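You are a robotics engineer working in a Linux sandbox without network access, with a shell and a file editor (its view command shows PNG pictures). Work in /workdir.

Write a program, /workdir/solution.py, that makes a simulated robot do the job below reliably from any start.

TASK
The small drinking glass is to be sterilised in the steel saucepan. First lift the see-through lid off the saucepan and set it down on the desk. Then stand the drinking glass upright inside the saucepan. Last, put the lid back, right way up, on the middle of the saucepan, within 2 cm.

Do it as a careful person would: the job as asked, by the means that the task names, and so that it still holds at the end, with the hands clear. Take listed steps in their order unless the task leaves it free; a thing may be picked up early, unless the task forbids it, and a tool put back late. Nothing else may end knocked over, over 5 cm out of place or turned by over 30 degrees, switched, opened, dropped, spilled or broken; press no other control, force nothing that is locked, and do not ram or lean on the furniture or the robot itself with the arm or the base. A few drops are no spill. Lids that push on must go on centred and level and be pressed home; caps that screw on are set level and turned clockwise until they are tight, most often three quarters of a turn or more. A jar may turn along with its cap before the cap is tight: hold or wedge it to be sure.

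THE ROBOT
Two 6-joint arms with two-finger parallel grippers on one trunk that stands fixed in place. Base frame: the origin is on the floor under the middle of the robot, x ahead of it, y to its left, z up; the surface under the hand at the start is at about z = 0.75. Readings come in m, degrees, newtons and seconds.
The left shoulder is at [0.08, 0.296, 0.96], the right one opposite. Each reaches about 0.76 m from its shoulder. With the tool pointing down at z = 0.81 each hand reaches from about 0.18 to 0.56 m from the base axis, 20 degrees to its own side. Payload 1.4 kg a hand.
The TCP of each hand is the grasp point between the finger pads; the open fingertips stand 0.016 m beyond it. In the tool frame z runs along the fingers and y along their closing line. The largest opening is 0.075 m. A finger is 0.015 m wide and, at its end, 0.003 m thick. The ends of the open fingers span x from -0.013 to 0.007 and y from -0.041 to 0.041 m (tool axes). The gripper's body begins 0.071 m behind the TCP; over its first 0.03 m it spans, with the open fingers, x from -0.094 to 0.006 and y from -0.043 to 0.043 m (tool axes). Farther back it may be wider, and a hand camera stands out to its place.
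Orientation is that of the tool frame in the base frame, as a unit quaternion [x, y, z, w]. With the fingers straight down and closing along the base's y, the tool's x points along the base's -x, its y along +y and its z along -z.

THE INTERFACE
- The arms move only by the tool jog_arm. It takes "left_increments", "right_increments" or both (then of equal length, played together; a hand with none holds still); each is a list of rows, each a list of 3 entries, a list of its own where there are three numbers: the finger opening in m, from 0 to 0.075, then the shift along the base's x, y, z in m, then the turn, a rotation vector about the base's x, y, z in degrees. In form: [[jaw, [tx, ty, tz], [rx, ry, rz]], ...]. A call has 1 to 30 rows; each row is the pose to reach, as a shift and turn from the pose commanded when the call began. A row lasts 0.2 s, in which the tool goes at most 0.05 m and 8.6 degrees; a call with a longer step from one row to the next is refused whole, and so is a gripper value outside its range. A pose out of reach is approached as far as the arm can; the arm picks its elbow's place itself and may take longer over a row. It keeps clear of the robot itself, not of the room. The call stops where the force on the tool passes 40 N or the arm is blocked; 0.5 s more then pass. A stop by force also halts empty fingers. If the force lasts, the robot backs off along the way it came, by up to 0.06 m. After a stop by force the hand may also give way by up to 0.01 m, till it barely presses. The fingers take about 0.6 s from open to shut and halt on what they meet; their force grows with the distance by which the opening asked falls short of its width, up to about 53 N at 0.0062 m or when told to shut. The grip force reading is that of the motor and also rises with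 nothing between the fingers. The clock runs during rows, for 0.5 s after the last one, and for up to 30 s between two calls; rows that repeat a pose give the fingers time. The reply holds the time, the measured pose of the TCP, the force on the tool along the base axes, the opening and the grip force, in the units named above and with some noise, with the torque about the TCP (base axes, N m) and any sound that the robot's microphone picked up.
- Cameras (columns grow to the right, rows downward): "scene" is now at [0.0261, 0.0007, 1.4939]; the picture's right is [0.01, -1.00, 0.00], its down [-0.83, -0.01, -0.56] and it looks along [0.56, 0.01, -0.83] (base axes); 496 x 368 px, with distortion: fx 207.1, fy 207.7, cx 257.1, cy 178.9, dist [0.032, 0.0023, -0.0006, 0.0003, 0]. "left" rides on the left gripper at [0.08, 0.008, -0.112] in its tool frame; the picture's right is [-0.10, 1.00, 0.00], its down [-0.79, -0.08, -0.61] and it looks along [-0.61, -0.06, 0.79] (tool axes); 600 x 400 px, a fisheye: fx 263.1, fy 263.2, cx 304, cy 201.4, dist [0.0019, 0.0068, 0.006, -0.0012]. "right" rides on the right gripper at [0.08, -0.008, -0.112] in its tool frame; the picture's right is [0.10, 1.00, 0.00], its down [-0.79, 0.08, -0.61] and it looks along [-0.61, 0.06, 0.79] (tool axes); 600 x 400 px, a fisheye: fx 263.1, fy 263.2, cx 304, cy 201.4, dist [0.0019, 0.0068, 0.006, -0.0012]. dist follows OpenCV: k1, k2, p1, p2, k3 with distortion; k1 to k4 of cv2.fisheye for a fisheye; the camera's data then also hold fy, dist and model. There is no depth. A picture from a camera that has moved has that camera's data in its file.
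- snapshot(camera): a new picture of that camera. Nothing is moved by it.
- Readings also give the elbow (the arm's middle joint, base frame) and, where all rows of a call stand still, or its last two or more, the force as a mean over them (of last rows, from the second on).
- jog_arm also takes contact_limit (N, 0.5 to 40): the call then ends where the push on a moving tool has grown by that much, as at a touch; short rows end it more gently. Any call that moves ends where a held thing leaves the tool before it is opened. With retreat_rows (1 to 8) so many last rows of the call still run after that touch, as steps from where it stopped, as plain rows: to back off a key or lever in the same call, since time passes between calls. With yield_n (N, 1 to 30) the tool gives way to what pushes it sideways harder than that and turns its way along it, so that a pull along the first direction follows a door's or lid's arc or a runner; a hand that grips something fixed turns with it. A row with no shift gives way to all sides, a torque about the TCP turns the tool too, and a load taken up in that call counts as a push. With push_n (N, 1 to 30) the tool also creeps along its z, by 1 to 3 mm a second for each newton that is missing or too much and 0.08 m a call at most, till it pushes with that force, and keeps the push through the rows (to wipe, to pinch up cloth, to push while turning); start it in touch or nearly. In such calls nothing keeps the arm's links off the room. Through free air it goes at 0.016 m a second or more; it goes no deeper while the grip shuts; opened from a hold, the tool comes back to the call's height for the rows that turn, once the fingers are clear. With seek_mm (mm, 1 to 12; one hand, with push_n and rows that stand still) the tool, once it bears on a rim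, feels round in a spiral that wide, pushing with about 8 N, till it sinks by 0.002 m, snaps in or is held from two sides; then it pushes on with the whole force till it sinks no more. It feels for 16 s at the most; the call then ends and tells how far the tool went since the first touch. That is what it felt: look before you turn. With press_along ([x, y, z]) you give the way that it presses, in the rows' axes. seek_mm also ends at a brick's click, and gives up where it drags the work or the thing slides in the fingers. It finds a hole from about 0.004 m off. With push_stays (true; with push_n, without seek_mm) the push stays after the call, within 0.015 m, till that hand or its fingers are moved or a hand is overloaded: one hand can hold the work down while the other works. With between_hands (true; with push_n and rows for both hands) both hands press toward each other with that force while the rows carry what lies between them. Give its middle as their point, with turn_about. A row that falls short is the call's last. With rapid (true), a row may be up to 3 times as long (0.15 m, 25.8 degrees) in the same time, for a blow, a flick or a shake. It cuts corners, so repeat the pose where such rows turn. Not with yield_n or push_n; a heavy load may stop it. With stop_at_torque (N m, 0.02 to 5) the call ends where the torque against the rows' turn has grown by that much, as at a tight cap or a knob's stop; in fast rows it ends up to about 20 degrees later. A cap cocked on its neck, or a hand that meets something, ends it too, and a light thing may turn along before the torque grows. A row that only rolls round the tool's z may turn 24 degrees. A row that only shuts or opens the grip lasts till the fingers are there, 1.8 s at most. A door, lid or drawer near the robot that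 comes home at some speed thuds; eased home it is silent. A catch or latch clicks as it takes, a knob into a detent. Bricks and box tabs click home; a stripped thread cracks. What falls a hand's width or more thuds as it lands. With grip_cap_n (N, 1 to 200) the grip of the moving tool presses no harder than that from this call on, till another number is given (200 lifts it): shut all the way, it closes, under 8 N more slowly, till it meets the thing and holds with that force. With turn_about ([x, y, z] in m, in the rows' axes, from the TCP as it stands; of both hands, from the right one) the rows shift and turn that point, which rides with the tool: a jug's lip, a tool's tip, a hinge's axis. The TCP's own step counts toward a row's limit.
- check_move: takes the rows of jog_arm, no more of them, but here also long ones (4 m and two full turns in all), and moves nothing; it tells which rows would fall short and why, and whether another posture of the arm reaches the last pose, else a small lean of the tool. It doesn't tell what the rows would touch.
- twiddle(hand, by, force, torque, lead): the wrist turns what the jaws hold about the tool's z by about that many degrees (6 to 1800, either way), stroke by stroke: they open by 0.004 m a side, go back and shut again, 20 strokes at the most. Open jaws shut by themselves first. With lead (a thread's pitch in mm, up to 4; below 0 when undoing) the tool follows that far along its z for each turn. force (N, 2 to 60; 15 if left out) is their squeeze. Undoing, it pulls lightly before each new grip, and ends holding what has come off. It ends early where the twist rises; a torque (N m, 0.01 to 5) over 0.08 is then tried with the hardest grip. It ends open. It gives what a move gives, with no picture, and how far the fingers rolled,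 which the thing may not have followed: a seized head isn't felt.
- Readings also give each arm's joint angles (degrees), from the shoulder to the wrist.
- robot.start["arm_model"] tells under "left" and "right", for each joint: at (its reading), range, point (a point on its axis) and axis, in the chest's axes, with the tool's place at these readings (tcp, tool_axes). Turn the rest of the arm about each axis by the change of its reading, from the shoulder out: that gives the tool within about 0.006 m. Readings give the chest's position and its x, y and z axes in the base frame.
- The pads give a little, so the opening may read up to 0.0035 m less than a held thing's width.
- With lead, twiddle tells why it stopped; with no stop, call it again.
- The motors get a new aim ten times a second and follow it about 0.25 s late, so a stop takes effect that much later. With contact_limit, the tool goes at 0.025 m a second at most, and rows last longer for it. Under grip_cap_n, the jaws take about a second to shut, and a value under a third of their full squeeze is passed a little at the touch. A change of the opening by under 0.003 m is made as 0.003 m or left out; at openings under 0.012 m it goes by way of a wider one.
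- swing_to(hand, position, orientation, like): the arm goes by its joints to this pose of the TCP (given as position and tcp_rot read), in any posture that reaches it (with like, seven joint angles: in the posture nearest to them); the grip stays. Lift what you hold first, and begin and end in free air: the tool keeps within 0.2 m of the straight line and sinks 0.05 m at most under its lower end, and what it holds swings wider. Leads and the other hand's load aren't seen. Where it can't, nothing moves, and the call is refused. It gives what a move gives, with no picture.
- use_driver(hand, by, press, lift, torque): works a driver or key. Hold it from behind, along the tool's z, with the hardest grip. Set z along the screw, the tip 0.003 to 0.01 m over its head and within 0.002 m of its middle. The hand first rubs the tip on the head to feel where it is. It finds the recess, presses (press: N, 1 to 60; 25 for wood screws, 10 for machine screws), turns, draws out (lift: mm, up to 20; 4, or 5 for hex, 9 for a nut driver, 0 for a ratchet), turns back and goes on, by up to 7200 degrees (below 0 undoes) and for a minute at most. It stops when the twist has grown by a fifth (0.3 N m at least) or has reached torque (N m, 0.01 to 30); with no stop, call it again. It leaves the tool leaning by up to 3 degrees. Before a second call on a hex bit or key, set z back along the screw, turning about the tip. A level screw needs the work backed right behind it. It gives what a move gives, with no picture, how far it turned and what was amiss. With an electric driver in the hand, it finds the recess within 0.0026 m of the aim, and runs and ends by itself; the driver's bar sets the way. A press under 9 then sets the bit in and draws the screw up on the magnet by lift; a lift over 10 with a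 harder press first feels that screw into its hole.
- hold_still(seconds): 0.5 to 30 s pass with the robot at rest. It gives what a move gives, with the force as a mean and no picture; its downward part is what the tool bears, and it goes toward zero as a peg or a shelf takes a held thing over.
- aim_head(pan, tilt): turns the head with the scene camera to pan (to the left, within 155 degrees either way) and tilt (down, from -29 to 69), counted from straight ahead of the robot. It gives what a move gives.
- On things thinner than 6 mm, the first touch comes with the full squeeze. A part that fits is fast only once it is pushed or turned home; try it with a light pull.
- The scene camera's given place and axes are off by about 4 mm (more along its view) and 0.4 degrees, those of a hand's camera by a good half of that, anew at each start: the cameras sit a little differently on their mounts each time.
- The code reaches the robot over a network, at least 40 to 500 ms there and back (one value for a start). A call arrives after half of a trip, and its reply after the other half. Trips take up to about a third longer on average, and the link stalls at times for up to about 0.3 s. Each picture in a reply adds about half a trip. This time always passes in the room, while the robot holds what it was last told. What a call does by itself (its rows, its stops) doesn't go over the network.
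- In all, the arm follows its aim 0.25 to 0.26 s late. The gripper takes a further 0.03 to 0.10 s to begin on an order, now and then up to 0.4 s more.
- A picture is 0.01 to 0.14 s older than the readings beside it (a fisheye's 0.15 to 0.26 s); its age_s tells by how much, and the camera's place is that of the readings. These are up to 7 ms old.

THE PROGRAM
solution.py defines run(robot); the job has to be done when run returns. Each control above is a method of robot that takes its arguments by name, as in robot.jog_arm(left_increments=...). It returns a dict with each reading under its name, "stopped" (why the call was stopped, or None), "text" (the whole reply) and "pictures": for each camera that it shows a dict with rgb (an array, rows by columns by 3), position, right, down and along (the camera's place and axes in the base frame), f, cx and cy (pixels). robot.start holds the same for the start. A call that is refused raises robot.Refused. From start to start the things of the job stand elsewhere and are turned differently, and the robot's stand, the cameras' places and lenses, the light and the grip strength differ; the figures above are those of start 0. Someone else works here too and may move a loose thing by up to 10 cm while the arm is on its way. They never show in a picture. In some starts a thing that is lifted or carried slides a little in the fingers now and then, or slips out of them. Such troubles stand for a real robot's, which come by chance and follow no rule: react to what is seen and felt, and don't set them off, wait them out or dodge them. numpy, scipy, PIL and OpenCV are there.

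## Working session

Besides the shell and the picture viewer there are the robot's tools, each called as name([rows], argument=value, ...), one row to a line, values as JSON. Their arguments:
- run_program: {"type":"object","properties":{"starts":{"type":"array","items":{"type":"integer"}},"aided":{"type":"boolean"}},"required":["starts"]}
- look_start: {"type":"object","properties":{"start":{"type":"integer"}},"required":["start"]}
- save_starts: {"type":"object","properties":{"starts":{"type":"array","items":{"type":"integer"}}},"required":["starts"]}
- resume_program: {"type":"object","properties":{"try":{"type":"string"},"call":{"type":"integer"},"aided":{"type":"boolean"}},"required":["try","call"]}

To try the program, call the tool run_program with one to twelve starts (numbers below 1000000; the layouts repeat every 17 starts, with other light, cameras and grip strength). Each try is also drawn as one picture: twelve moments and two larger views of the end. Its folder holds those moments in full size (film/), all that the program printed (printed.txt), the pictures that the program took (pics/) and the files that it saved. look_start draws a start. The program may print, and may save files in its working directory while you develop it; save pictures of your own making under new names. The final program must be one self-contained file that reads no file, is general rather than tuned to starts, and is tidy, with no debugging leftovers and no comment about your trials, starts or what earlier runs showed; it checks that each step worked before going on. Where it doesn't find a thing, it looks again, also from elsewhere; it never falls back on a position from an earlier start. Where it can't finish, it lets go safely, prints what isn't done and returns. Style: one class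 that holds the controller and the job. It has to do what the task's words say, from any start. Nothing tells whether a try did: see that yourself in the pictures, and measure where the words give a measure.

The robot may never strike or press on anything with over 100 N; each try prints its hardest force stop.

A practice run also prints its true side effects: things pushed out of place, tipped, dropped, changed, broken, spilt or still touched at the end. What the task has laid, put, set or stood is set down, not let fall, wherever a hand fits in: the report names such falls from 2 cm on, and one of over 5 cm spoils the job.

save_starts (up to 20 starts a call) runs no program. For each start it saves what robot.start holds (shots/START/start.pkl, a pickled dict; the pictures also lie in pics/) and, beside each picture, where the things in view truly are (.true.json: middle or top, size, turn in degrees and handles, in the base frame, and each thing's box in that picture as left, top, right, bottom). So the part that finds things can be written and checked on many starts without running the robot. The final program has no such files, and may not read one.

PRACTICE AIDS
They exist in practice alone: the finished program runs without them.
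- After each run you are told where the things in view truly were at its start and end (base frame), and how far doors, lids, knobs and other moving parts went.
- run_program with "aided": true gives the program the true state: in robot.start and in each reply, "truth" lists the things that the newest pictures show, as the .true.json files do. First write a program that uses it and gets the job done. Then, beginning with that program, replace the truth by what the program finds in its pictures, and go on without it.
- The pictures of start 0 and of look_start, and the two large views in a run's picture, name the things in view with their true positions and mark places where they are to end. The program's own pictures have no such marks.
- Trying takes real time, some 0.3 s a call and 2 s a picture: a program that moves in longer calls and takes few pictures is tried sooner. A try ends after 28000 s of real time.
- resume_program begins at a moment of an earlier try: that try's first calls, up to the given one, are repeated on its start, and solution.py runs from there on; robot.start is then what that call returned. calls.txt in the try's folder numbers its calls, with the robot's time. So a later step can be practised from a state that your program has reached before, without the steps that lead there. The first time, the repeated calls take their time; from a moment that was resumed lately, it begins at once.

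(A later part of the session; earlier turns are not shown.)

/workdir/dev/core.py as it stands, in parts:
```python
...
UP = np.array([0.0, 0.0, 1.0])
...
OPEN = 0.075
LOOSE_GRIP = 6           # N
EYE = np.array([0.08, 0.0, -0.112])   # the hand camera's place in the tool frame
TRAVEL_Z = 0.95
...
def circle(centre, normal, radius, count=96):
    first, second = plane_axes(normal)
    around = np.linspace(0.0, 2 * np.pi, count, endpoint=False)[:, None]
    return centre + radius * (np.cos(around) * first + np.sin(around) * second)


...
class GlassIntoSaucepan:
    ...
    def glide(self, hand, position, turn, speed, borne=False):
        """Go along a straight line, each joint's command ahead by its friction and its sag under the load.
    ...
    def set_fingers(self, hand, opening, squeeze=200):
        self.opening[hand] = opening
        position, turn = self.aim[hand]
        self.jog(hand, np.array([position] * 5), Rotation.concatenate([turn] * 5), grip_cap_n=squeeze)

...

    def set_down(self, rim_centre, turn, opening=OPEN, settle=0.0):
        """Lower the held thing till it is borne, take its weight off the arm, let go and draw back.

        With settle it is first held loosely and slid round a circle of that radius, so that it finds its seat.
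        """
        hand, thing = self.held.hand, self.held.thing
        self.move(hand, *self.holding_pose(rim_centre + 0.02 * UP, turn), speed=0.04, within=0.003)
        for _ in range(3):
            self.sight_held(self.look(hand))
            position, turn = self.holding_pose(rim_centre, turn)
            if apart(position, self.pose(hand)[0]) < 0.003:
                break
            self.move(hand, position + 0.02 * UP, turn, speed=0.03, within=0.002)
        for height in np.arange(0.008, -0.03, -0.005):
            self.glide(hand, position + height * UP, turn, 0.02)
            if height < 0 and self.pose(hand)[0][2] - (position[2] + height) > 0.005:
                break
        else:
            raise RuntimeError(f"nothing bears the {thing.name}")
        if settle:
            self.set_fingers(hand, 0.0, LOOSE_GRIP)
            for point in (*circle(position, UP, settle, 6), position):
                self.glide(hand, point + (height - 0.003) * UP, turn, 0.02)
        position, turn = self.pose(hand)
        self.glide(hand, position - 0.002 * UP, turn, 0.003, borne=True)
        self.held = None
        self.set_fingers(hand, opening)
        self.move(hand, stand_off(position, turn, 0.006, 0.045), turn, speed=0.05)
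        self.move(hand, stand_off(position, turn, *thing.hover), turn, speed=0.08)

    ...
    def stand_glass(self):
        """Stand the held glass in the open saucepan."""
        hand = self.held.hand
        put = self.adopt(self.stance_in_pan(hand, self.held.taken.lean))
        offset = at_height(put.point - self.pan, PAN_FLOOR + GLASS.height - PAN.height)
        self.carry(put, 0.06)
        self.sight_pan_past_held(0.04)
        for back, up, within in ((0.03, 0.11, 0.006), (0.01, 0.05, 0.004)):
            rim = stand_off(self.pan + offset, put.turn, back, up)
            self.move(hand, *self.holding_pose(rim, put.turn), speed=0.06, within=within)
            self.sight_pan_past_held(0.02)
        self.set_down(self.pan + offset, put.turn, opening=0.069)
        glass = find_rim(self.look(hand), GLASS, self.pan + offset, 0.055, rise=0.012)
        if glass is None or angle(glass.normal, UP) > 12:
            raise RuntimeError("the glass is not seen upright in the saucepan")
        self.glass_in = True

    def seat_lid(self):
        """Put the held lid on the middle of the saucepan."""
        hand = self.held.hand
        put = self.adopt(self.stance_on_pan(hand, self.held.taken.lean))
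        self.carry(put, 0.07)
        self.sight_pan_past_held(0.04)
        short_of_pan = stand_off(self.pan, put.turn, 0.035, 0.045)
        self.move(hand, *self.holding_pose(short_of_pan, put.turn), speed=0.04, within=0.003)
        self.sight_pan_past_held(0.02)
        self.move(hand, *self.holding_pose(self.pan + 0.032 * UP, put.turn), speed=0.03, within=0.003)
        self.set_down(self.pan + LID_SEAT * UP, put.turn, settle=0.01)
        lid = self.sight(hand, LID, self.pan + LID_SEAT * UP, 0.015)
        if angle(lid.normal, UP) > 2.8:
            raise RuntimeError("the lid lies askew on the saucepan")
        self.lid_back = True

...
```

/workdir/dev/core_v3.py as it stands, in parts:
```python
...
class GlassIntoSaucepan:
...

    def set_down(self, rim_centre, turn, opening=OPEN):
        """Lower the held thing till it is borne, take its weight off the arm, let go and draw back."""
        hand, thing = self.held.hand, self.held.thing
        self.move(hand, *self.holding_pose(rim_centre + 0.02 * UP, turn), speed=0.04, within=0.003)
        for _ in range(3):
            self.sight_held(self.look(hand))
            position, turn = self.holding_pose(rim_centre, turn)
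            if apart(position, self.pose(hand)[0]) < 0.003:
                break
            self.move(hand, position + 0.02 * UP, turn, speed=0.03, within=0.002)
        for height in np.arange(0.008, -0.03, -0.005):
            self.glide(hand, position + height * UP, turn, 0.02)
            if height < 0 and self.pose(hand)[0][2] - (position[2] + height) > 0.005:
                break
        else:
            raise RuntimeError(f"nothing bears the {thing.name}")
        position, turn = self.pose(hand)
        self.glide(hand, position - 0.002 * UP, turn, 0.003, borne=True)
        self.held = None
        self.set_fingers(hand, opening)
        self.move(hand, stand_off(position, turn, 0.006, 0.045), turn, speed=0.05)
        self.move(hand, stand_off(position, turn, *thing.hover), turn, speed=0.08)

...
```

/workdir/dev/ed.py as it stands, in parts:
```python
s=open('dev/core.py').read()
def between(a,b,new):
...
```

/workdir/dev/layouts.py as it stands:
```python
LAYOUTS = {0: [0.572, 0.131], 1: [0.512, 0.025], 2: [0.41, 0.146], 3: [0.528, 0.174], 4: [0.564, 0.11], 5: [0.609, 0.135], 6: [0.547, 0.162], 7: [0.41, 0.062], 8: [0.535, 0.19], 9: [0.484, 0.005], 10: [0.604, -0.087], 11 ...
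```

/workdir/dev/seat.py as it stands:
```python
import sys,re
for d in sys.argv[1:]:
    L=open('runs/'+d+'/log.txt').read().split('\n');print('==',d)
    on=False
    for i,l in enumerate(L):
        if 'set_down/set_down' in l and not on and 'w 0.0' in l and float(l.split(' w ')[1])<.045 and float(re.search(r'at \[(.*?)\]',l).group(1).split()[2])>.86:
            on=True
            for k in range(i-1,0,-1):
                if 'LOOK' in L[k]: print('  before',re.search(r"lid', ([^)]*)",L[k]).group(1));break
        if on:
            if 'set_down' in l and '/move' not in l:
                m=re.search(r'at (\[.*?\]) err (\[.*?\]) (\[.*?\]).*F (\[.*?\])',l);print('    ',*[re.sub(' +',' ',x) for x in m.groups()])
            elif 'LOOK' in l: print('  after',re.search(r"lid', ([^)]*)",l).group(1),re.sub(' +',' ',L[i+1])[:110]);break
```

run_program(starts=[28,130,62,147,0,5,10,13], aided=true)

```text
start 28: the program ran to its end; ended at 203 s after 104 calls; force stops 0; side effects: none; picture: runs/020_start28/film.png
truly, at the start (base frame, m): saucepan lid middle [0.669, 0.02, 0.865], turned 137.0 degrees; repair desk top [0.722, 0.05, 0.75], turned -90.0 degrees; small glass middle [0.359, -0.164, 0.786], turned -148.0 degrees; saucepan middle [0.608, 0.076, 0.799], turned 137.0 degrees
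truly, at the end (base frame, m): saucepan lid middle [0.671, 0.02, 0.865], turned 136.0 degrees; repair desk top [0.722, 0.05, 0.75], turned -90.0 degrees; small glass middle [0.685, 0.009, 0.791], turned -112.0 degrees; saucepan middle [0.609, 0.076, 0.799], turned 137.0 degrees
truly, parts that move: lid latch turns from 0 (shut) to 60 (open) degrees: -0 at the start, -0 to -0 on the way, -0 at the end; cook lever slides from 0 (shut) to 12 (open) mm: -0 at the start, -0 to -0 on the way, -0 at the end; rice cooker lid turns from 0 (shut) to 93 (open) degrees: -0 at the start, -0 to -0 on the way, -0 at the end
Done: the glass stands in the saucepan and the lid is back on.

start 130: the program ran to its end; ended at 244 s after 121 calls; force stops 0; side effects: none; picture: runs/020_start130/film.png
truly, at the start (base frame, m): saucepan lid middle [0.669, 0.02, 0.865], turned 137.0 degrees; repair desk top [0.722, 0.05, 0.75], turned -90.0 degrees; small glass middle [0.359, -0.164, 0.786], turned -148.0 degrees; saucepan middle [0.608, 0.076, 0.799], turned 137.0 degrees
truly, at the end (base frame, m): saucepan lid middle [0.669, 0.019, 0.866], turned 161.0 degrees; repair desk top [0.722, 0.05, 0.75], turned -90.0 degrees; small glass middle [0.675, 0.017, 0.791], turned -119.0 degrees; saucepan middle [0.608, 0.076, 0.799], turned 138.0 degrees
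truly, parts that move: lid latch turns from 0 (shut) to 60 (open) degrees: -0 at the start, -0 to -0 on the way, -0 at the end; cook lever slides from 0 (shut) to 12 (open) mm: -0 at the start, -0 to -0 on the way, -0 at the end; rice cooker lid turns from 0 (shut) to 93 (open) degrees: -0 at the start, -0 to -0 on the way, -0 at the end
  !! 72 stopped in row 9 (left hand): the held thing left the tool; the commanded pose is now the measured one []
Setback: the lid has left the fingers.
Done: the glass stands in the saucepan and the lid is back on.

start 62: the program ran to its end; ended at 234 s after 114 calls; force stops 0; side effects: none; picture: runs/020_start62/film.png
truly, at the start (base frame, m): saucepan lid middle [0.669, 0.02, 0.865], turned 137.0 degrees; repair desk top [0.722, 0.05, 0.75], turned -90.0 degrees; small glass middle [0.359, -0.164, 0.786], turned -148.0 degrees; saucepan middle [0.608, 0.076, 0.799], turned 137.0 degrees
truly, at the end (base frame, m): saucepan lid middle [0.667, 0.02, 0.866], turned 144.0 degrees; repair desk top [0.722, 0.05, 0.75], turned -90.0 degrees; small glass middle [0.681, 0.012, 0.791], turned -115.0 degrees; saucepan middle [0.608, 0.075, 0.799], turned 137.0 degrees
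truly, parts that move: lid latch turns from 0 (shut) to 60 (open) degrees: -0 at the start, -0 to -0 on the way, -0 at the end; cook lever slides from 0 (shut) to 12 (open) mm: -0 at the start, -0 to -0 on the way, -0 at the end; rice cooker lid turns from 0 (shut) to 93 (open) degrees: -0 at the start, -0 to -0 on the way, -0 at the end
Setback: the lid is 6 cm from where it was seen.
Done: the glass stands in the saucepan and the lid is back on.

start 147: the program ran to its end; ended at 250 s after 115 calls; force stops 0; side effects: none; picture: runs/020_start147/film.png
truly, at the start (base frame, m): saucepan lid middle [0.669, 0.02, 0.865], turned 137.0 degrees; small glass middle [0.359, -0.164, 0.786], turned -148.0 degrees; saucepan middle [0.608, 0.076, 0.799], turned 137.0 degrees
truly, at the end (base frame, m): saucepan lid middle [0.669, 0.021, 0.866], turned 132.0 degrees; repair desk top [0.722, 0.05, 0.75], turned -90.0 degrees; small glass middle [0.683, 0.014, 0.791], turned -107.0 degrees; saucepan middle [0.608, 0.076, 0.799], turned 138.0 degrees
truly, parts that move: lid latch turns from 0 (shut) to 60 (open) degrees: -0 at the start, -0 to -0 on the way, -0 at the end; cook lever slides from 0 (shut) to 12 (open) mm: -0 at the start, -0 to -0 on the way, -0 at the end; rice cooker lid turns from 0 (shut) to 93 (open) degrees: -0 at the start, -0 to -0 on the way, -0 at the end
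Setback: the lid is 7 cm from where it was seen.
Done: the glass stands in the saucepan and the lid is back on.

start 0: the program ran to its end; ended at 287 s after 158 calls; force stops 0; side effects: none; picture: runs/020_start0/film.png
truly, at the start (base frame, m): saucepan lid middle [0.572, 0.131, 0.865], turned 38.0 degrees; repair desk top [0.672, 0.1, 0.75], turned -90.0 degrees; small glass middle [0.314, 0.006, 0.786], turned -21.0 degrees; saucepan top [0.572, 0.131, 0.755], turned 38.0 degrees; saucepan middle [0.638, 0.182, 0.799], turned 38.0 degrees
truly, at the end (base frame, m): saucepan lid middle [0.574, 0.131, 0.865], turned 34.0 degrees; repair desk top [0.672, 0.1, 0.75], turned -90.0 degrees; small glass middle [0.592, 0.125, 0.791], turned 7.0 degrees; saucepan top [0.573, 0.131, 0.755], turned 38.0 degrees; saucepan middle [0.639, 0.182, 0.799], turned 38.0 degrees
truly, parts that move: lid latch turns from 0 (shut) to 60 (open) degrees: -0 at the start, -0 to -0 on the way, -0 at the end; cook lever slides from 0 (shut) to 12 (open) mm: -0 at the start, -0 to -0 on the way, -0 at the end
Setback: the lid is 5 cm from where it was seen.
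FAULT off 12 170
Setback: the lid lies askew on the saucepan.
Done: the glass stands in the saucepan and the lid is back on.

start 5: the program ran to its end; ended at 270 s after 150 calls; force stops 0; side effects: none; picture: runs/020_start5/film.png
truly, at the start (base frame, m): saucepan lid middle [0.609, 0.135, 0.865], turned -84.0 degrees; repair desk top [0.672, 0.1, 0.75], turned -90.0 degrees; small glass middle [0.42, -0.023, 0.786], turned 123.0 degrees; saucepan top [0.609, 0.135, 0.755], turned -84.0 degrees; saucepan middle [0.617, 0.052, 0.799], turned -84.0 degrees
truly, at the end (base frame, m): saucepan lid middle [0.611, 0.134, 0.865], turned -85.0 degrees; repair desk top [0.672, 0.1, 0.75], turned -90.0 degrees; small glass middle [0.628, 0.126, 0.791], turned 147.0 degrees; saucepan top [0.61, 0.134, 0.755], turned -84.0 degrees; saucepan middle [0.619, 0.051, 0.799], turned -84.0 degrees
truly, parts that move: lid latch turns from 0 (shut) to 60 (open) degrees: -0 at the start, -0 to -0 on the way, -0 at the end; cook lever slides from 0 (shut) to 12 (open) mm: -0 at the start, -0 to -0 on the way, -0 at the end; power bank button slides from 0 (shut) to 1 (open) mm: -0 at the start, -0 to -0 on the way, -0 at the end; rice cooker lid turns from 0 (shut) to 93 (open) degrees: -0 at the start, -0 to -0 on the way, -0 at the end
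FAULT off 12 356
Setback: the lid is 2 cm from where it was seen.
Done: the glass stands in the saucepan and the lid is back on.

start 10: the program ran to its end; ended at 262 s after 151 calls; force stops 0; side effects: none; picture: runs/020_start10/film.png
truly, at the start (base frame, m): saucepan lid middle [0.604, -0.087, 0.865], turned 103.0 degrees; repair desk top [0.672, 0.05, 0.75], turned -90.0 degrees; small glass middle [0.328, -0.09, 0.786], turned -104.0 degrees; saucepan top [0.604, -0.087, 0.755], turned 103.0 degrees; saucepan middle [0.585, -0.006, 0.799], turned 103.0 degrees
truly, at the end (base frame, m): saucepan lid middle [0.608, -0.087, 0.865], turned 108.0 degrees; repair desk top [0.672, 0.05, 0.75], turned -90.0 degrees; small glass middle [0.627, -0.08, 0.791], turned -118.0 degrees; saucepan middle [0.587, -0.007, 0.799], turned 104.0 degrees
truly, parts that move: lid latch turns from 0 (shut) to 60 (open) degrees: -0 at the start, -0 to -0 on the way, -0 at the end; rice cooker lid turns from 0 (shut) to 93 (open) degrees: -0 at the start, -0 to -0 on the way, -0 at the end; cook lever slides from 0 (shut) to 12 (open) mm: -0 at the start, -0 to -0 on the way, -0 at the end
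FAULT off 12 240
Setback: the lid lies askew on the saucepan.
Done: the glass stands in the saucepan and the lid is back on.

start 13: the program ran to its end; ended at 283 s after 150 calls; force stops 0; side effects: none; picture: runs/020_start13/film.png
truly, at the start (base frame, m): saucepan lid middle [0.608, 0.106, 0.865], turned -95.0 degrees; repair desk top [0.672, 0.15, 0.75], turned -90.0 degrees; small glass middle [0.384, -0.006, 0.786], turned 110.0 degrees; saucepan top [0.608, 0.106, 0.755], turned -95.0 degrees; saucepan middle [0.601, 0.023, 0.799], turned -95.0 degrees
truly, at the end (base frame, m): saucepan lid middle [0.61, 0.106, 0.865], turned -97.0 degrees; repair desk top [0.672, 0.15, 0.75], turned -90.0 degrees; small glass middle [0.634, 0.098, 0.791], turned 132.0 degrees; saucepan top [0.61, 0.106, 0.755], turned -96.0 degrees; saucepan middle [0.601, 0.023, 0.799], turned -96.0 degrees
truly, parts that move: lid latch turns from 0 (shut) to 60 (open) degrees: -0 at the start, -0 to -0 on the way, -0 at the end; cook lever slides from 0 (shut) to 12 (open) mm: -0 at the start, -0 to -0 on the way, -0 at the end; rice cooker lid turns from 0 (shut) to 93 (open) degrees: -0 at the start, -0 to -0 on the way, -0 at the end
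FAULT off 13 207
Setback: the lid lies askew on the saucepan.
Done: the glass stands in the saucepan and the lid is back on.
```

```bash
cd /workdir && python dev/seat.py 020_start28 020_start130 020_start62 020_start147 020_start0 020_start10 020_start13 020_start5 | grep -v "^     " | cut -c1-120; python dev/seat.py 020_start0 | cut -c1-100; grep -h "fingers#.* 0.0 " runs/020_start0/log.txt | cut -c1-50
```

```text
== 020_start28
  before [0.665, 0.016, 0.885], 7
  after [0.671, 0.02, 0.865], 0  find lid [0.6677 0.0197 0.8466] d=[ 0.7 0.3 -2.7] n=[-0.3 0. ] share 0.69 sup 0.82
== 020_start130
  before [0.664, 0.022, 0.886], 8
  after [0.669, 0.019, 0.866], 0  find lid [0.6741 0.0199 0.8455] d=[-1.2 -3.7 -1.1] n=[0.8 0.4] share 0.68 sup 0.86
== 020_start62
  before [0.664, 0.018, 0.882], 9
  after [0.667, 0.02, 0.866], 0  find lid [0.6744 0.017 0.8487] d=[-2.4 1.5 -0.3] n=[0.9 0.1] share 0.71 sup 0.88
== 020_start147
  before [0.666, 0.021, 0.886], 9
  after [0.669, 0.021, 0.866], 0  find lid [0.6757 0.021 0.8466] d=[-0.9 -0.7 -0.7] n=[ 0.5 -0.4] share 0.74 sup 0.89
== 020_start0
  before [0.562, 0.134, 0.883], 0
  after [0.564, 0.134, 0.869], 5  find lid [0.5649 0.1385 0.8466] d=[-9.4 3.5 2.1] n=[ 4.4 -1.7] share 0.72 sup 0.72
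== 020_start10
  before [0.596, -0.096, 0.885], 0
  after [0.601, -0.094, 0.869], 4  find lid [ 0.6062 -0.0945 0.8492] d=[ -3.3 -10.7 4. ] n=[1.8 2.7] share 0.67 sup 0.75
== 020_start13
  before [0.596, 0.099, 0.888], 1
  after [0.601, 0.101, 0.869], 5  find lid [0.598 0.102 0.8538] d=[-12.5 -2.1 9. ] n=[4.5 0.7] share 0.70 sup 0.80
== 020_start5
  before [0.618, 0.131, 0.888], 1
  after [0.624, 0.133, 0.869], 8  find lid [0.6276 0.1304 0.8496] d=[17.2 -1.5 3.9] n=[-6.5 1.4] share 0.92 sup 0.97
== 020_start0
  before [0.562, 0.134, 0.883], 0
     [0.5648 0.1365 0.8932] [ 0.9 -0.3 -0.7] [ 0.1 -0. 0. ] [5.8, -1.9, -1.7]
     [0.5656 0.1352 0.892 ] [ 1.7 -1.6 3.1] [-0.1 -0.3 0. ] [6.2, -1.6, -1.4]
     [0.5669 0.1354 0.89 ] [ 3. -1.4 6.1] [-0.2 -0.9 0.1] [-1.1, 0.2, -0.6]
     [0.5645 0.1344 0.8898] [10.6 -2.4 8.9] [-0.8 -2.7 0.2] [4.5, -0.5, -1.8]
     [0.5641 0.1292 0.8905] [5.2 1.1 9.6] [-0.5 -1.3 0.3] [-7.3, 3.2, -2.4]
     [0.5712 0.1276 0.8905] [ 2.3 -0.5 9.6] [-0.7 -1.2 0.3] [-7.9, 1.9, -2.2]
     [0.5731 0.1341 0.8877] [-0.8 -2.7 6.8] [-0.4 -0.5 -0.2] [-8.9, 2.5, -4.2]
     [0.5741 0.1369 0.8882] [ 5.2 -8.5 7.3] [-1.5 -1.7 -0.3] [3.9, -2.8, -2.9]
     [0.572 0.1378 0.8907] [13.1 -7.6 9.8] [-1.8 -3.7 -0.4] [7.0, -3.6, -1.6]
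     [0.569 0.1347 0.8889] [ 5.1 -2.1 8. ] [-0.4 -1.8 -0.1] [-3.0, 1.5, -2.7]
     [0.5694 0.1344 0.887 ] [ 0.4 -0.3 0.1] [-0.1 -0.1 -0.2] [0.1, -0.2, 1.6]
  after [0.564, 0.134, 0.869], 5  find lid [0.5649 0.1385 0.8466] d=[-9.4 3.5 2.1] n=[ 4.4 -1.7] sha
  fingers#14 0.0 0.0399 52.4 [0.5744 0.1347 0.8837
  fingers#33 0.075 0.075 0.0 [0.4067 0.3425 0.7935
  fingers#48 0.0 0.0557 30.9 [0.3159 0.0127 0.8105
  fingers#90 0.0 0.0398 53.2 [0.3735 0.38   0.7963
  fingers#105 0.0 0.0405 8.8 [0.5676 0.1355 0.8897
  fingers#127 0.0 0.0402 52.6 [0.5683 0.1378 0.888
  fingers#143 0.0 0.0407 8.0 [0.5739 0.1355 0.8842
  fingers#152 0.075 0.0748 0.0 [0.575  0.1335 0.88
```

```bash
cd /workdir && python - <<'EOF'
p='dev/core.py';s=open(p).read()
def rep(a,b):
    global s
    assert s.count(a)==1,(s.count(a),a)
    s=s.replace(a,b)
rep('''    def set_down(self, rim_centre, turn, opening=OPEN, settle=0.0):
        """Lower the held thing till it is borne, take its weight off the arm, let go and draw back.

        With settle it is first held loosely and slid round a circle of that radius, so that it finds its seat.
        """
''','''    def set_down(self, rim_centre, turn, opening=OPEN):
        """Lower the held thing till it is borne, take its weight off the arm, let go and draw back."""
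''')
rep('''        if settle:
            self.set_fingers(hand, 0.0, LOOSE_GRIP)
            for point in (*circle(position, UP, settle, 6), position):
                self.glide(hand, point + (height - 0.003) * UP, turn, 0.02)
''','')
rep("LOOSE_GRIP = 6           # N\n","")
rep(", put.turn, settle=0.01)",", put.turn)")
open(p,'w').write(s)
EOF
cat dev/core.py dev/tail.py dev/layouts.py dev/faults.py > solution.py
```

```text
(no output)
```

run_program(starts=[0,11,8,2,15,12,6,5], aided=true)

```text
start 0: the program ran to its end; ended at 389 s after 229 calls; force stops 0; side effects: none; picture: runs/021_start0/film.png
truly, at the start (base frame, m): saucepan lid middle [0.572, 0.131, 0.865], turned 38.0 degrees; repair desk top [0.672, 0.1, 0.75], turned -90.0 degrees; small glass middle [0.314, 0.006, 0.786], turned -21.0 degrees; saucepan top [0.572, 0.131, 0.755], turned 38.0 degrees; saucepan middle [0.638, 0.182, 0.799], turned 38.0 degrees
truly, at the end (base frame, m): saucepan lid middle [0.573, 0.131, 0.865], turned 24.0 degrees; repair desk top [0.672, 0.1, 0.75], turned -90.0 degrees; small glass middle [0.591, 0.125, 0.791], turned -24.0 degrees; saucepan top [0.572, 0.131, 0.755], turned 38.0 degrees; saucepan middle [0.638, 0.182, 0.799], turned 38.0 degrees
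truly, parts that move: lid latch turns from 0 (shut) to 60 (open) degrees: -0 at the start, -0 to -0 on the way, -0 at the end; cook lever slides from 0 (shut) to 12 (open) mm: -0 at the start, -0 to -0 on the way, -0 at the end; power bank button slides from 0 (shut) to 1 (open) mm: -0 at the start, -0 to -0 on the way, -0 at the end
FAULT blind
  !! 65 stopped in row 9 (left hand): the held thing left the tool; the commanded pose is now the measured one []
Setback: the glass has left the fingers.
  !! 140 stopped in row 9 (left hand): the held thing left the tool; the commanded pose is now the measured one []
Setback: the lid has left the fingers.
  !! 170 stopped in row 8 (left hand): the held thing left the tool; the commanded pose is now the measured one []
Setback: the lid has left the fingers.
Done: the glass stands in the saucepan and the lid is back on.

start 11: the program ran to its end; ended at 366 s after 203 calls; force stops 0; side effects: none; picture: runs/021_start11/film.png
truly, at the start (base frame, m): saucepan lid middle [0.669, 0.02, 0.865], turned 137.0 degrees; repair desk top [0.722, 0.05, 0.75], turned -90.0 degrees; small glass middle [0.359, -0.164, 0.786], turned -148.0 degrees; saucepan middle [0.608, 0.076, 0.799], turned 137.0 degrees
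truly, at the end (base frame, m): saucepan lid middle [0.668, 0.021, 0.865], turned 152.0 degrees; repair desk top [0.722, 0.05, 0.75], turned -90.0 degrees; small glass middle [0.673, 0.017, 0.791], turned -101.0 degrees; saucepan top [0.669, 0.02, 0.755], turned 137.0 degrees; saucepan middle [0.607, 0.076, 0.799], turned 137.0 degrees
truly, parts that move: lid latch turns from 0 (shut) to 60 (open) degrees: -0 at the start, -0 to -0 on the way, -0 at the end; cook lever slides from 0 (shut) to 12 (open) mm: -0 at the start, -0 to -0 on the way, -0 at the end; rice cooker lid turns from 0 (shut) to 93 (open) degrees: -0 at the start, -0 to -0 on the way, -0 at the end; power bank button slides from 0 (shut) to 1 (open) mm: -0 at the start, -0 to -0 on the way, -0 at the end
FAULT blind
Setback: the saucepan is 4 cm from where it was seen.
Setback: the right hand has no clear way to [0.68 0.02 0.82].
Done: the glass stands in the saucepan and the lid is back on.

start 8: the program ran to its end; ended at 231 s after 99 calls; force stops 0; side effects: none; picture: runs/021_start8/film.png
truly, at the start (base frame, m): saucepan lid middle [0.535, 0.19, 0.865], turned 96.0 degrees; small glass middle [0.508, -0.112, 0.786], turned 144.0 degrees; saucepan top [0.535, 0.19, 0.755], turned 96.0 degrees; saucepan middle [0.526, 0.273, 0.799], turned 96.0 degrees
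truly, at the end (base frame, m): saucepan lid middle [0.536, 0.187, 0.866], turned 142.0 degrees; repair desk top [0.672, 0.15, 0.75], turned -90.0 degrees; small glass middle [0.552, 0.184, 0.791], turned 172.0 degrees; saucepan top [0.536, 0.188, 0.755], turned 96.0 degrees; saucepan middle [0.527, 0.27, 0.799], turned 96.0 degrees
truly, parts that move: lid latch turns from 0 (shut) to 60 (open) degrees: -0 at the start, -0 to -0 on the way, -0 at the end; cook lever slides from 0 (shut) to 12 (open) mm: -0 at the start, -0 to -0 on the way, -0 at the end; power bank button slides from 0 (shut) to 1 (open) mm: -0 at the start, -0 to -0 on the way, -0 at the end
FAULT under
Done: the glass stands in the saucepan and the lid is back on.

start 2: the program ran to its end; ended at 214 s after 110 calls; force stops 0; side effects: none; picture: runs/021_start2/film.png
truly, at the start (base frame, m): saucepan lid middle [0.41, 0.146, 0.865], turned 2.0 degrees; repair desk top [0.622, 0.1, 0.75], turned -90.0 degrees; small glass middle [0.407, -0.082, 0.786], turned 46.0 degrees; saucepan top [0.41, 0.146, 0.755], turned 2.0 degrees; saucepan middle [0.493, 0.15, 0.799], turned 2.0 degrees
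truly, at the end (base frame, m): saucepan lid middle [0.38, 0.409, 0.779], turned 45.0 degrees; repair desk top [0.622, 0.1, 0.75], turned -90.0 degrees; small glass middle [0.278, 0.007, 0.786], turned 62.0 degrees; saucepan top [0.41, 0.146, 0.755], turned 2.0 degrees; saucepan middle [0.493, 0.149, 0.799], turned 2.0 degrees; microfibre cloth middle [0.596, -0.38, 0.772], its own corners [[0.626, -0.292, 0.753], [0.708, -0.46, 0.757], [0.566, -0.461, 0.759], [0.538, -0.3, 0.753]], 38% lying open
truly, parts that move: lid latch turns from 0 (shut) to 60 (open) degrees: -0 at the start, -0 to -0 on the way, -0 at the end
FAULT giveup
Setback: injected.
Setback: injected.
Setback: injected.
  !! 77 stopped in row 5 (left hand): the held thing left the tool; the commanded pose is now the measured one []
Setback: the glass has left the fingers.
Setback: injected.
Setback: injected.
Not done: the glass does not stand in the saucepan, and the lid is not put back over it.

start 15: the program ran to its end; ended at 107 s after 56 calls; force stops 0; side effects: none; picture: runs/021_start15/film.png
truly, at the start (base frame, m): saucepan lid middle [0.497, 0.11, 0.865], turned 154.0 degrees; small glass middle [0.44, -0.166, 0.786], turned 81.0 degrees; saucepan top [0.497, 0.11, 0.755], turned 154.0 degrees; saucepan middle [0.422, 0.147, 0.799], turned 154.0 degrees
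truly, at the end (base frame, m): saucepan lid middle [0.41, 0.377, 0.779], turned -170.0 degrees; repair desk top [0.622, 0.15, 0.75], turned -90.0 degrees; small glass middle [0.448, -0.168, 0.786], turned 81.0 degrees; saucepan top [0.497, 0.11, 0.755], turned 154.0 degrees; saucepan middle [0.422, 0.147, 0.799], turned 154.0 degrees; microfibre cloth middle [0.596, -0.33, 0.772], its own corners [[0.626, -0.242, 0.753], [0.708, -0.41, 0.757], [0.566, -0.411, 0.759], [0.538, -0.25, 0.753]], 38% lying open
truly, parts that move: lid latch turns from 0 (shut) to 60 (open) degrees: -0 at the start, -0 to -0 on the way, -0 at the end; power bank button slides from 0 (shut) to 1 (open) mm: -0 at the start, -0 to -0 on the way, -0 at the end
FAULT giveup2
Setback: injected.
Setback: injected.
Setback: injected.
Setback: injected.
Setback: injected.
Setback: injected.
Setback: injected.
Setback: injected.
Setback: injected.
Not done: the glass does not stand in the saucepan, and the lid is not put back over it.

start 12: the program ran to its end; ended at 159 s after 87 calls; force stops 0; side effects: none; picture: runs/021_start12/film.png
truly, at the start (base frame, m): saucepan lid middle [0.587, -0.06, 0.865], turned 80.0 degrees; repair desk top [0.672, 0.05, 0.75], turned -90.0 degrees; small glass middle [0.418, -0.169, 0.786], turned -145.0 degrees; saucepan top [0.587, -0.06, 0.755], turned 80.0 degrees; saucepan middle [0.601, 0.022, 0.799], turned 80.0 degrees
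truly, at the end (base frame, m): saucepan lid middle [0.588, -0.06, 0.865], turned 94.0 degrees; repair desk top [0.672, 0.05, 0.75], turned -90.0 degrees; small glass middle [0.602, -0.054, 0.791], turned -140.0 degrees; saucepan middle [0.601, 0.022, 0.799], turned 81.0 degrees
truly, parts that move: lid latch turns from 0 (shut) to 60 (open) degrees: -0 at the start, -0 to -0 on the way, -0 at the end; rice cooker lid turns from 0 (shut) to 93 (open) degrees: -0 at the start, -0 to -0 on the way, -0 at the end; cook lever slides from 0 (shut) to 12 (open) mm: -0 at the start, -0 to -0 on the way, -0 at the end
FAULT dropglassin
Setback: the glass has left the fingers.
Done: the glass stands in the saucepan and the lid is back on.

start 6: the program ran to its end; ended at 225 s after 130 calls; force stops 0; side effects: none; picture: runs/021_start6/film.png
truly, at the start (base frame, m): saucepan lid middle [0.547, 0.162, 0.865], turned 1.0 degrees; repair desk top [0.722, 0.1, 0.75], turned -90.0 degrees; small glass middle [0.389, -0.078, 0.786], turned 69.0 degrees; saucepan top [0.547, 0.162, 0.755], turned 1.0 degrees; saucepan middle [0.63, 0.163, 0.799], turned 1.0 degrees
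truly, at the end (base frame, m): saucepan lid middle [0.549, 0.163, 0.866], turned -8.0 degrees; repair desk top [0.722, 0.1, 0.75], turned -90.0 degrees; small glass middle [0.555, 0.164, 0.791], turned 101.0 degrees; saucepan top [0.548, 0.164, 0.755], turned -1.0 degrees; saucepan middle [0.631, 0.163, 0.799], turned -1.0 degrees
truly, parts that move: pen button slides from 0 (shut) to 5 (open) mm: -0 at the start, -0 to -0 on the way, -0 at the end; lid latch turns from 0 (shut) to 60 (open) degrees: -0 at the start, -0 to -0 on the way, -0 at the end; cook lever slides from 0 (shut) to 12 (open) mm: -0 at the start, -0 to -0 on the way, -0 at the end
FAULT askew40
Setback: the lid is 4 cm from where it was seen.
Done: the glass stands in the saucepan and the lid is back on.

start 5: the program ran to its end; ended at 219 s after 123 calls; force stops 0; side effects: none; picture: runs/021_start5/film.png
truly, at the start (base frame, m): saucepan lid middle [0.609, 0.135, 0.865], turned -84.0 degrees; repair desk top [0.672, 0.1, 0.75], turned -90.0 degrees; small glass middle [0.42, -0.023, 0.786], turned 123.0 degrees; saucepan top [0.609, 0.135, 0.755], turned -84.0 degrees; saucepan middle [0.617, 0.052, 0.799], turned -84.0 degrees
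truly, at the end (base frame, m): saucepan lid middle [0.61, 0.134, 0.866], turned -85.0 degrees; repair desk top [0.672, 0.1, 0.75], turned -90.0 degrees; small glass middle [0.622, 0.132, 0.791], turned 163.0 degrees; saucepan top [0.61, 0.135, 0.755], turned -84.0 degrees; saucepan middle [0.618, 0.052, 0.799], turned -84.0 degrees
truly, parts that move: lid latch turns from 0 (shut) to 60 (open) degrees: -0 at the start, -0 to -0 on the way, -0 at the end; cook lever slides from 0 (shut) to 12 (open) mm: -0 at the start, -0 to -0 on the way, -0 at the end; power bank button slides from 0 (shut) to 1 (open) mm: -0 at the start, -0 to -0 on the way, -0 at the end
FAULT droplid
Setback: the lid has left the fingers.
Done: the glass stands in the saucepan and the lid is back on.
```

```bash
cd /workdir && wc dev/core.py && awk 'length>120' dev/core.py && sed -n 1,330p dev/core.py
```

```text
  900  5417 46190 dev/core.py
"""Stand a small drinking glass in a lidded saucepan and put the lid back on.

The head camera finds the things roughly.  The arms' readings are some degrees
off, so every grasp and every set-down is guided by the hand's own camera, which
fits the known round rims of lid, saucepan and glass as circles in space.
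Lengths are in metres, in the robot's base frame unless said otherwise.
"""
from types import SimpleNamespace as Record

import cv2
import numpy as np
from scipy.spatial.transform import Rotation

HANDS = ("left", "right")
UP = np.array([0.0, 0.0, 1.0])
DESK_Z = 0.75
DESK_MIDDLE = np.array([0.5, 0.0, DESK_Z])
DESK_REACH = 0.65        # how far from there things are looked for

# A rim is a circle with a tube round it, and shows as an outline or as a bright line.
# height: of the rim over the thing's foot.  grip: of the grasp point over the rim.
# hover: how far back from and above the grasp point the hand's camera sees the thing well.
# steep: the least sine of the angle at which that camera can measure the rim between the fingers.
LID = Record(name="lid", radius=0.087, tube=0.003, line=False, height=0.014,
             grip=0.039, width=0.040, squeeze=200, weight=3.3, hover=(0.06, 0.07), steep=0.36)
GLASS = Record(name="glass", radius=0.0278, tube=0.0, line=True, height=0.071,
               grip=-0.011, width=0.056, squeeze=30, weight=1.1, hover=(0.05, 0.11), steep=0.15)
PAN = Record(name="saucepan", radius=0.088, tube=0.001, line=False, height=0.096)
PAN_FLOOR = 0.005        # over the desk
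PAN_BORE = 0.079         # inner radius
LID_SEAT = 0.004         # the seated lid's rim over the saucepan's
HANDLE_REACH = 0.255     # from the saucepan's middle

OPEN = 0.075
EYE = np.array([0.08, 0.0, -0.112])   # the hand camera's place in the tool frame
TRAVEL_Z = 0.95
NEAR = (0.018, 0.04)     # back from and above a grasp point
LEANS = range(15, 61, 5)
SWINGS = np.arange(-48, 49, 8)
HEAD_AIMS = ((0, 55), (-22, 60), (22, 60), (0, 44))
ROUNDS = 16
FRICTION = np.radians([0.15, 0.6, 0.35, 0.33, 0.1, 0.1])   # by how much each joint trails its command
GIVE = np.radians([0.7, 0.7, 0.65, 5.0, 4.5, 4.5])         # of each joint, for each N m of load
LEAST_BEND, EASY_BEND = np.radians([20.0, 36.0])           # of the elbow


def unit(vectors):
    return vectors / np.linalg.norm(vectors, axis=-1, keepdims=True)


def at_height(point, z):
    return np.array([point[0], point[1], z])


def apart(a, b):
    """Level distance between points."""
    return np.linalg.norm(np.asarray(a)[..., :2] - np.asarray(b)[..., :2], axis=-1)


def angle(a, b):
    return np.degrees(np.arccos(np.clip(a @ b, -1.0, 1.0)))


def turn_between(a, b):
    return Rotation.align_vectors([b], [a])[0]


def tool_turn(heading, lean):
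    """Tool whose fingers point down, lean toward the heading and close level."""
    heading, lean = np.broadcast_arrays(heading, lean)
    return Rotation.from_euler("ZY", np.stack([heading, 180.0 - lean], -1), degrees=True)


def stand_off(point, turn, back, up):
    """A place above the point and drawn back from it in the plane between the fingers."""
    return point - back * unit(np.cross(turn.apply([0.0, 1.0, 0.0]), UP)) + up * UP


def grasp_point(thing, rim):
    return rim.centre + thing.grip * rim.normal


def plane_axes(normal):
    first = unit(np.cross(normal, [0.0, 1.0, 0.01]))
    return first, np.cross(normal, first)


def circle(centre, normal, radius, count=96):
    first, second = plane_axes(normal)
    around = np.linspace(0.0, 2 * np.pi, count, endpoint=False)[:, None]
    return centre + radius * (np.cos(around) * first + np.sin(around) * second)


def level_grid(centre, half_size, step):
    ticks = np.arange(-round(half_size / step), round(half_size / step) + 1) * step
    x, y = np.meshgrid(ticks, ticks)
    return centre + np.stack([x, y, np.zeros_like(x)], -1)


def make_arm(model, chest):
    joints = [index for index, axis in enumerate(model["axis"]) if any(axis)]
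    pivots, limits = np.array(model["point"])[joints] + chest, np.radians(model["range"])[joints]
    limits[2, 0] = LEAST_BEND
    return Record(base=pivots[0], pivots=pivots, axes=unit(np.array(model["axis"])[joints]), limits=limits,
                  at=np.radians(model["at"])[joints], tcp=np.array(model["tcp"]) + chest,
                  turn=Rotation.from_matrix(np.array(model["tool_axes"]).T))


def tool_poses(arm, angles):
    """The tool's places and turns for rows of joint angles, and their rates of change with each joint."""
    turned, shifted, pivots, axes = Rotation.identity(len(angles)), 0.0, [], []
    for pivot, axis, change in zip(arm.pivots, arm.axes, (angles - arm.at).T):
        pivots.append(turned.apply(pivot) + shifted)
        axes.append(turned.apply(axis))
        turned = turned * Rotation.from_rotvec(np.outer(change, axis))
        shifted = pivots[-1] - turned.apply(pivot)
    positions = turned.apply(arm.tcp) + shifted
    rates = np.concatenate([np.cross(axes, positions - np.array(pivots)), axes], 2).transpose(1, 0, 2)
    return positions, turned * arm.turn, rates


def joint_angles(arm, positions, turns):
    """The joint angles that come nearest to each pose, and by how far they miss it."""
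    weights = np.array([1.0, 1.0, 1.0, 0.2, 0.2, 0.2])
    angles = np.tile(arm.at, (len(positions), 1))
    for _ in range(25):
        reached, facing, rates = tool_poses(arm, angles)
        miss, rates = weights * np.hstack([positions - reached, (turns * facing.inv()).as_rotvec()]), weights * rates
        damping = (1e-4 + 0.05 * np.linalg.norm(miss, axis=1))[:, None, None] * np.eye(6)
        for _ in range(2):
            change = np.linalg.solve(rates @ rates.transpose(0, 2, 1) + damping, rates @ miss[..., None])[..., 0]
            rates[(angles <= arm.limits[:, 0]) & (change < 0) | (angles >= arm.limits[:, 1]) & (change > 0)] = 0.0
        angles = np.clip(angles + change / np.maximum(1.0, np.abs(change).max(1, keepdims=True) / 0.3), *arm.limits.T)
    return angles, np.linalg.norm(miss, axis=1)


def finger_points(opening, side):
    """Outline of one wedge-shaped finger in the tool frame."""
    z = np.arange(0.016, -0.075, -0.005)
    stations = [-0.07, -0.05, -0.04, -0.026, 0.0, 0.016]
    front = np.interp(z, [-0.07, 0.016], [0.011, 0.007])
    back = np.interp(z, stations, [-0.09, -0.09, -0.065, -0.044, -0.019, -0.004])
    thick = np.interp(z, stations, [0.024, 0.024, 0.019, 0.014, 0.007, 0.003])
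    return np.concatenate([np.stack([x, side * (opening / 2 + y), z], -1)
                           for x in (front, back) for y in (0 * thick, thick)])


def hand_points(opening):
    """Outline of fingers, gripper body and hand camera in the tool frame."""
    body = [[x, y, z] for x in (-0.094, 0.006) for y in (-0.045, 0.0, 0.045) for z in (-0.071, -0.1)]
    stalk = [[x, 0.0, -0.118] for x in (0.0, 0.02, 0.04, 0.06)]
    camera = [[x, y, z] for x in (0.07, 0.1) for y in (-0.022, 0.0, 0.022) for z in (-0.105, -0.135)]
    return np.concatenate([finger_points(opening, 1), finger_points(opening, -1), body, stalk, camera])


def clearance(points, obstacles):
    """Least distance of each set of points from upright tubes (x, y, inner radius, outer radius, top)."""
    least = np.full(points.shape[:-2], 1.0)
    for x, y, inner, outer, top in obstacles:
        radius = apart(points, (x, y))
        beside, above = np.maximum(inner - radius, radius - outer), points[..., 2] - top
        outside = np.hypot(np.maximum(beside, 0.0), np.maximum(above, 0.0))
        least = np.minimum(least, (outside + np.minimum(np.maximum(beside, above), 0.0)).min(-1))
    return least


def make_view(picture):
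    """A picture with its camera, its whiteness and a mask of the pixels to trust."""
    rgb = np.asarray(picture["rgb"], np.float32)
    view = Record(
        position=np.array(picture["position"], float),
        turn=Rotation.from_matrix(np.array([picture["right"], picture["down"], picture["along"]]).T),
        focal=np.array([picture["f"], picture.get("fy", picture["f"])]),
        centre=np.array([picture["cx"], picture["cy"]]),
        dist=np.concatenate([picture.get("dist", []), np.zeros(5)]),
        fisheye=picture.get("model") == "fisheye",
        white=np.log(cv2.GaussianBlur(rgb.min(2), (0, 0), 0.7) + 15.0),
        usable=np.zeros(rgb.shape[:2], np.float32))
    soft = cv2.GaussianBlur(rgb, (0, 0), 1.0)
    view.brown = (soft[..., 0] - soft[..., 2]) / (soft.sum(2) + 15.0)
    view.usable[3:-3, 3:-3] = 1.0
    if view.fisheye:
        rows, columns = np.indices(view.usable.shape)
        view.usable[np.hypot(columns - view.centre[0], rows - view.centre[1]) > 1.07 * view.focal[0]] = 0.0
    return view


def project(view, points):
    local = (np.asarray(points) - view.position) @ view.turn.as_matrix()
    k = view.dist
    if view.fisheye:
        radius = np.hypot(local[..., 0], local[..., 1]) + 1e-12
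        theta = np.arctan2(radius, local[..., 2])
        bent = theta * np.polyval([k[3], k[2], k[1], k[0], 1.0], np.minimum(theta, 1.5) ** 2)
        return local[..., :2] * (bent / radius)[..., None] * view.focal + view.centre
    depth = np.maximum(local[..., 2], 1e-3)
    x, y = local[..., 0] / depth, local[..., 1] / depth
    square = x * x + y * y
    gain = np.polyval([k[4], k[1], k[0], 1.0], square)
    flat = np.stack([x * gain + 2 * k[2] * x * y + k[3] * (square + 2 * x * x),
                     y * gain + 2 * k[3] * x * y + k[2] * (square + 2 * y * y)], -1)
    return np.clip(flat, -9.0, 9.0) * view.focal + view.centre


def sample(image, pixels):
    """Values of an image at an array of pixel places; zero outside it."""
    places = np.atleast_2d(pixels[..., 0]).astype(np.float32), np.atleast_2d(pixels[..., 1]).astype(np.float32)
    return cv2.remap(image, *places, cv2.INTER_LINEAR).reshape(pixels.shape[:-1])


def hide(view, points, margin=5):
    """Distrust the part of the picture that the hull of these points covers."""
    hull = cv2.convexHull(project(view, points).round().astype(np.int32))
    cv2.fillConvexPoly(view.usable, hull, 0.0)
    cv2.polylines(view.usable, [hull], True, 0.0, 2 * margin)


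def rim_candidates(view, thing, guess, reach, heights, count):
    """Likely centres of a level rim: the picture is laid on level planes and matched with a ring."""
    step = 0.0015 if thing.line else 0.003
    radius = thing.radius + thing.tube
    kernel = level_grid(np.zeros(3), radius + 6 * step, step)
    span = np.linalg.norm(kernel, axis=-1) + 1e-9

    def ring(middle):
        weights = np.maximum(0.0, 1.0 - np.abs(span - middle) / (1.5 * step))
        return weights / weights.sum()

    lines = np.clip((view.white - cv2.GaussianBlur(view.white, (0, 0), 2.5)) / 0.1, 0.0, 1.0)
    lines = cv2.GaussianBlur(lines * view.usable, (0, 0), 0.8)
    found = []
    for height in heights:
        grid = level_grid(guess + height * UP, reach + radius + 6 * step, step)
        pixels = project(view, grid)
        if thing.line:
            score = cv2.filter2D(sample(lines, pixels), -1, ring(radius) - ring(radius + 4 * step))
        else:
            flat = cv2.GaussianBlur(sample(view.white, pixels), (0, 0), 0.8)
            slopes = [cv2.Sobel(flat, cv2.CV_32F, 1 - axis, axis) / 8 for axis in (0, 1)]
            weight = cv2.erode(sample(view.usable, pixels), np.ones((3, 3))) / (np.hypot(*slopes) + 0.05)
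            score = -sum(cv2.filter2D(slopes[axis] * weight, -1, ring(radius) * kernel[..., axis] / span)
                         for axis in (0, 1))
        score[apart(grid, guess) > reach] = -1.0
        for _ in range(count if len(heights) == 1 else 3):
            best = np.unravel_index(score.argmax(), score.shape)
            found.append((score[best], grid[best]))
            score[apart(grid, grid[best]) < 0.012] = -1.0
    return [centre for _, centre in sorted(found, key=lambda item: -item[0])[:count]]


def fit_rim(view, thing, centre, normal=UP, spans=(8, 5, 3, 2), tilt=0.08):
    """Fit a rim's place and normal to the picture; tilt is how far the normal may well be off.

    support is the share of the rim's visible part that the picture bears out.
    """
    expected = normal
    slack = np.array([0.03, 0.03, 0.03, tilt, tilt])
    for span in spans:
        points = circle(centre, normal, thing.radius)
        along = np.roll(points, -1, 0) - np.roll(points, 1, 0)
        outward = unit(np.cross(along, points - view.position))
        outward *= np.sign(np.sum(outward * (points - centre)))
        points = points + thing.tube * outward
        pixels = project(view, points)
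        across = project(view, points + 0.001 * outward) - pixels
        tangent = unit(np.roll(pixels, -1, 0) - np.roll(pixels, 1, 0) + 1e-9)
        across = unit(across - tangent * np.sum(across * tangent, 1, keepdims=True) + 1e-12)

        offsets = np.arange(-span - 3, span + 3.01, 0.25)
        probes = pixels[:, None] + offsets[:, None] * across[:, None]
        profile = np.mean([sample(view.white, probes + k * tangent[:, None]) for k in (-1, 0, 1)], 0)
        if thing.line:
            response = profile[:, 12:-12] - (profile[:, 4:-20] + profile[:, 20:-4]) / 2
        else:
            response = (profile[:, 6:-18] + profile[:, 9:-15] - profile[:, 15:-9] - profile[:, 18:-6]) / 2
        response *= sample(view.usable, probes[:, 12:-12]) > 0.99
        shift, strength = offsets[12:-12][response.argmax(1)], response.max(1)
        visible = sample(view.usable, pixels) > 0.99
        matched = visible & (strength > 0.05) & (np.abs(shift) < span)

        hinges = np.array(plane_axes(normal))
        rates = np.stack([np.sum((project(view, points + 1e-4 * axis) - pixels) * across, 1) / 1e-4
                          for axis in np.eye(3)], 1)
        rates = np.column_stack([rates, np.cross(points - centre, rates) @ hinges.T])
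        prior = np.concatenate([np.zeros(3), hinges @ np.cross(normal, expected)])
        change = np.zeros(5)
        for scale in (span, span / 2, span / 3, 0.7, 0.7):
            weight = matched * np.minimum(strength / 0.2, 1.0) / (1 + ((shift - rates @ change) / scale) ** 2) ** 2
            change = np.linalg.solve(rates.T @ (rates * weight[:, None]) + np.diag(slack ** -2),
                                     rates.T @ (weight * shift) + prior / slack ** 2)
        centre = centre + change[:3]
        normal = Rotation.from_rotvec(change[3:] @ hinges).apply(normal)
    agree = matched & (np.abs(shift - rates @ change) < 1.0)
    return Record(centre=centre, normal=normal, share=agree.mean(), support=agree.sum() / max(visible.sum(), 1))


def looks_into(eye, rim, steep=0.11):
    """Whether a rim shows as a ring from there, rather than edge on."""
    return unit(eye - rim.centre) @ rim.normal > steep


def brighter(view, centre, radius, than_radius, normal=UP):
    """How much whiter one circle round a centre is than another."""
    first, second = [sample(view.white, project(view, circle(centre, normal, r))) for r in (radius, than_radius)]
    return np.median(first - second)


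def merit(view, thing, fit, guess):
    """How well a fit stands for the thing; the lid's bright band tells its rim from the saucepan's."""
    band = brighter(view, fit.centre + 0.003 * fit.normal, 0.083, 0.066, fit.normal) if thing is LID else 0.0
    return fit.share * fit.support + np.clip(band, 0.0, 0.2) - 3 * apart(fit.centre, guess)


def find_rim(view, thing, guess, reach, rise=0.024, support=0.5):
    """The best rim within reach of the guess and within rise of its height, or None."""
    starts = [guess] + rim_candidates(view, thing, guess, reach, np.arange(-rise, rise + 1e-4, 0.006), 8)
    fits = [fit_rim(view, thing, start) for start in starts]
    fits = [fit for fit in fits if fit.support > support and fit.share > 0.25 and looks_into(view.position, fit)
            and apart(fit.centre, guess) < reach + 0.01 and abs(fit.centre[2] - guess[2]) < rise + 0.01]
    return max(fits, key=lambda fit: merit(view, thing, fit, guess), default=None)


def rims_from_afar(view, thing, middle, reach, count=8, share=0.7):
    """Centres of the clear rims at the height of middle and within reach of it, the clearest first."""
    tilt = 0.05 if view.fisheye else 0.01
    fits = [fit_rim(view, thing, start, spans=(3, 2, 2, 1.5), tilt=tilt)
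            for start in rim_candidates(view, thing, middle, reach, [0.0], count)]
    rays = [fit.centre - view.position for fit in sorted(fits, key=lambda fit: -fit.share)
            if fit.share > share and abs(fit.centre[2] - middle[2]) < 0.06]
    return [view.position + ray * (middle[2] - view.position[2]) / ray[2] for ray in rays]
```

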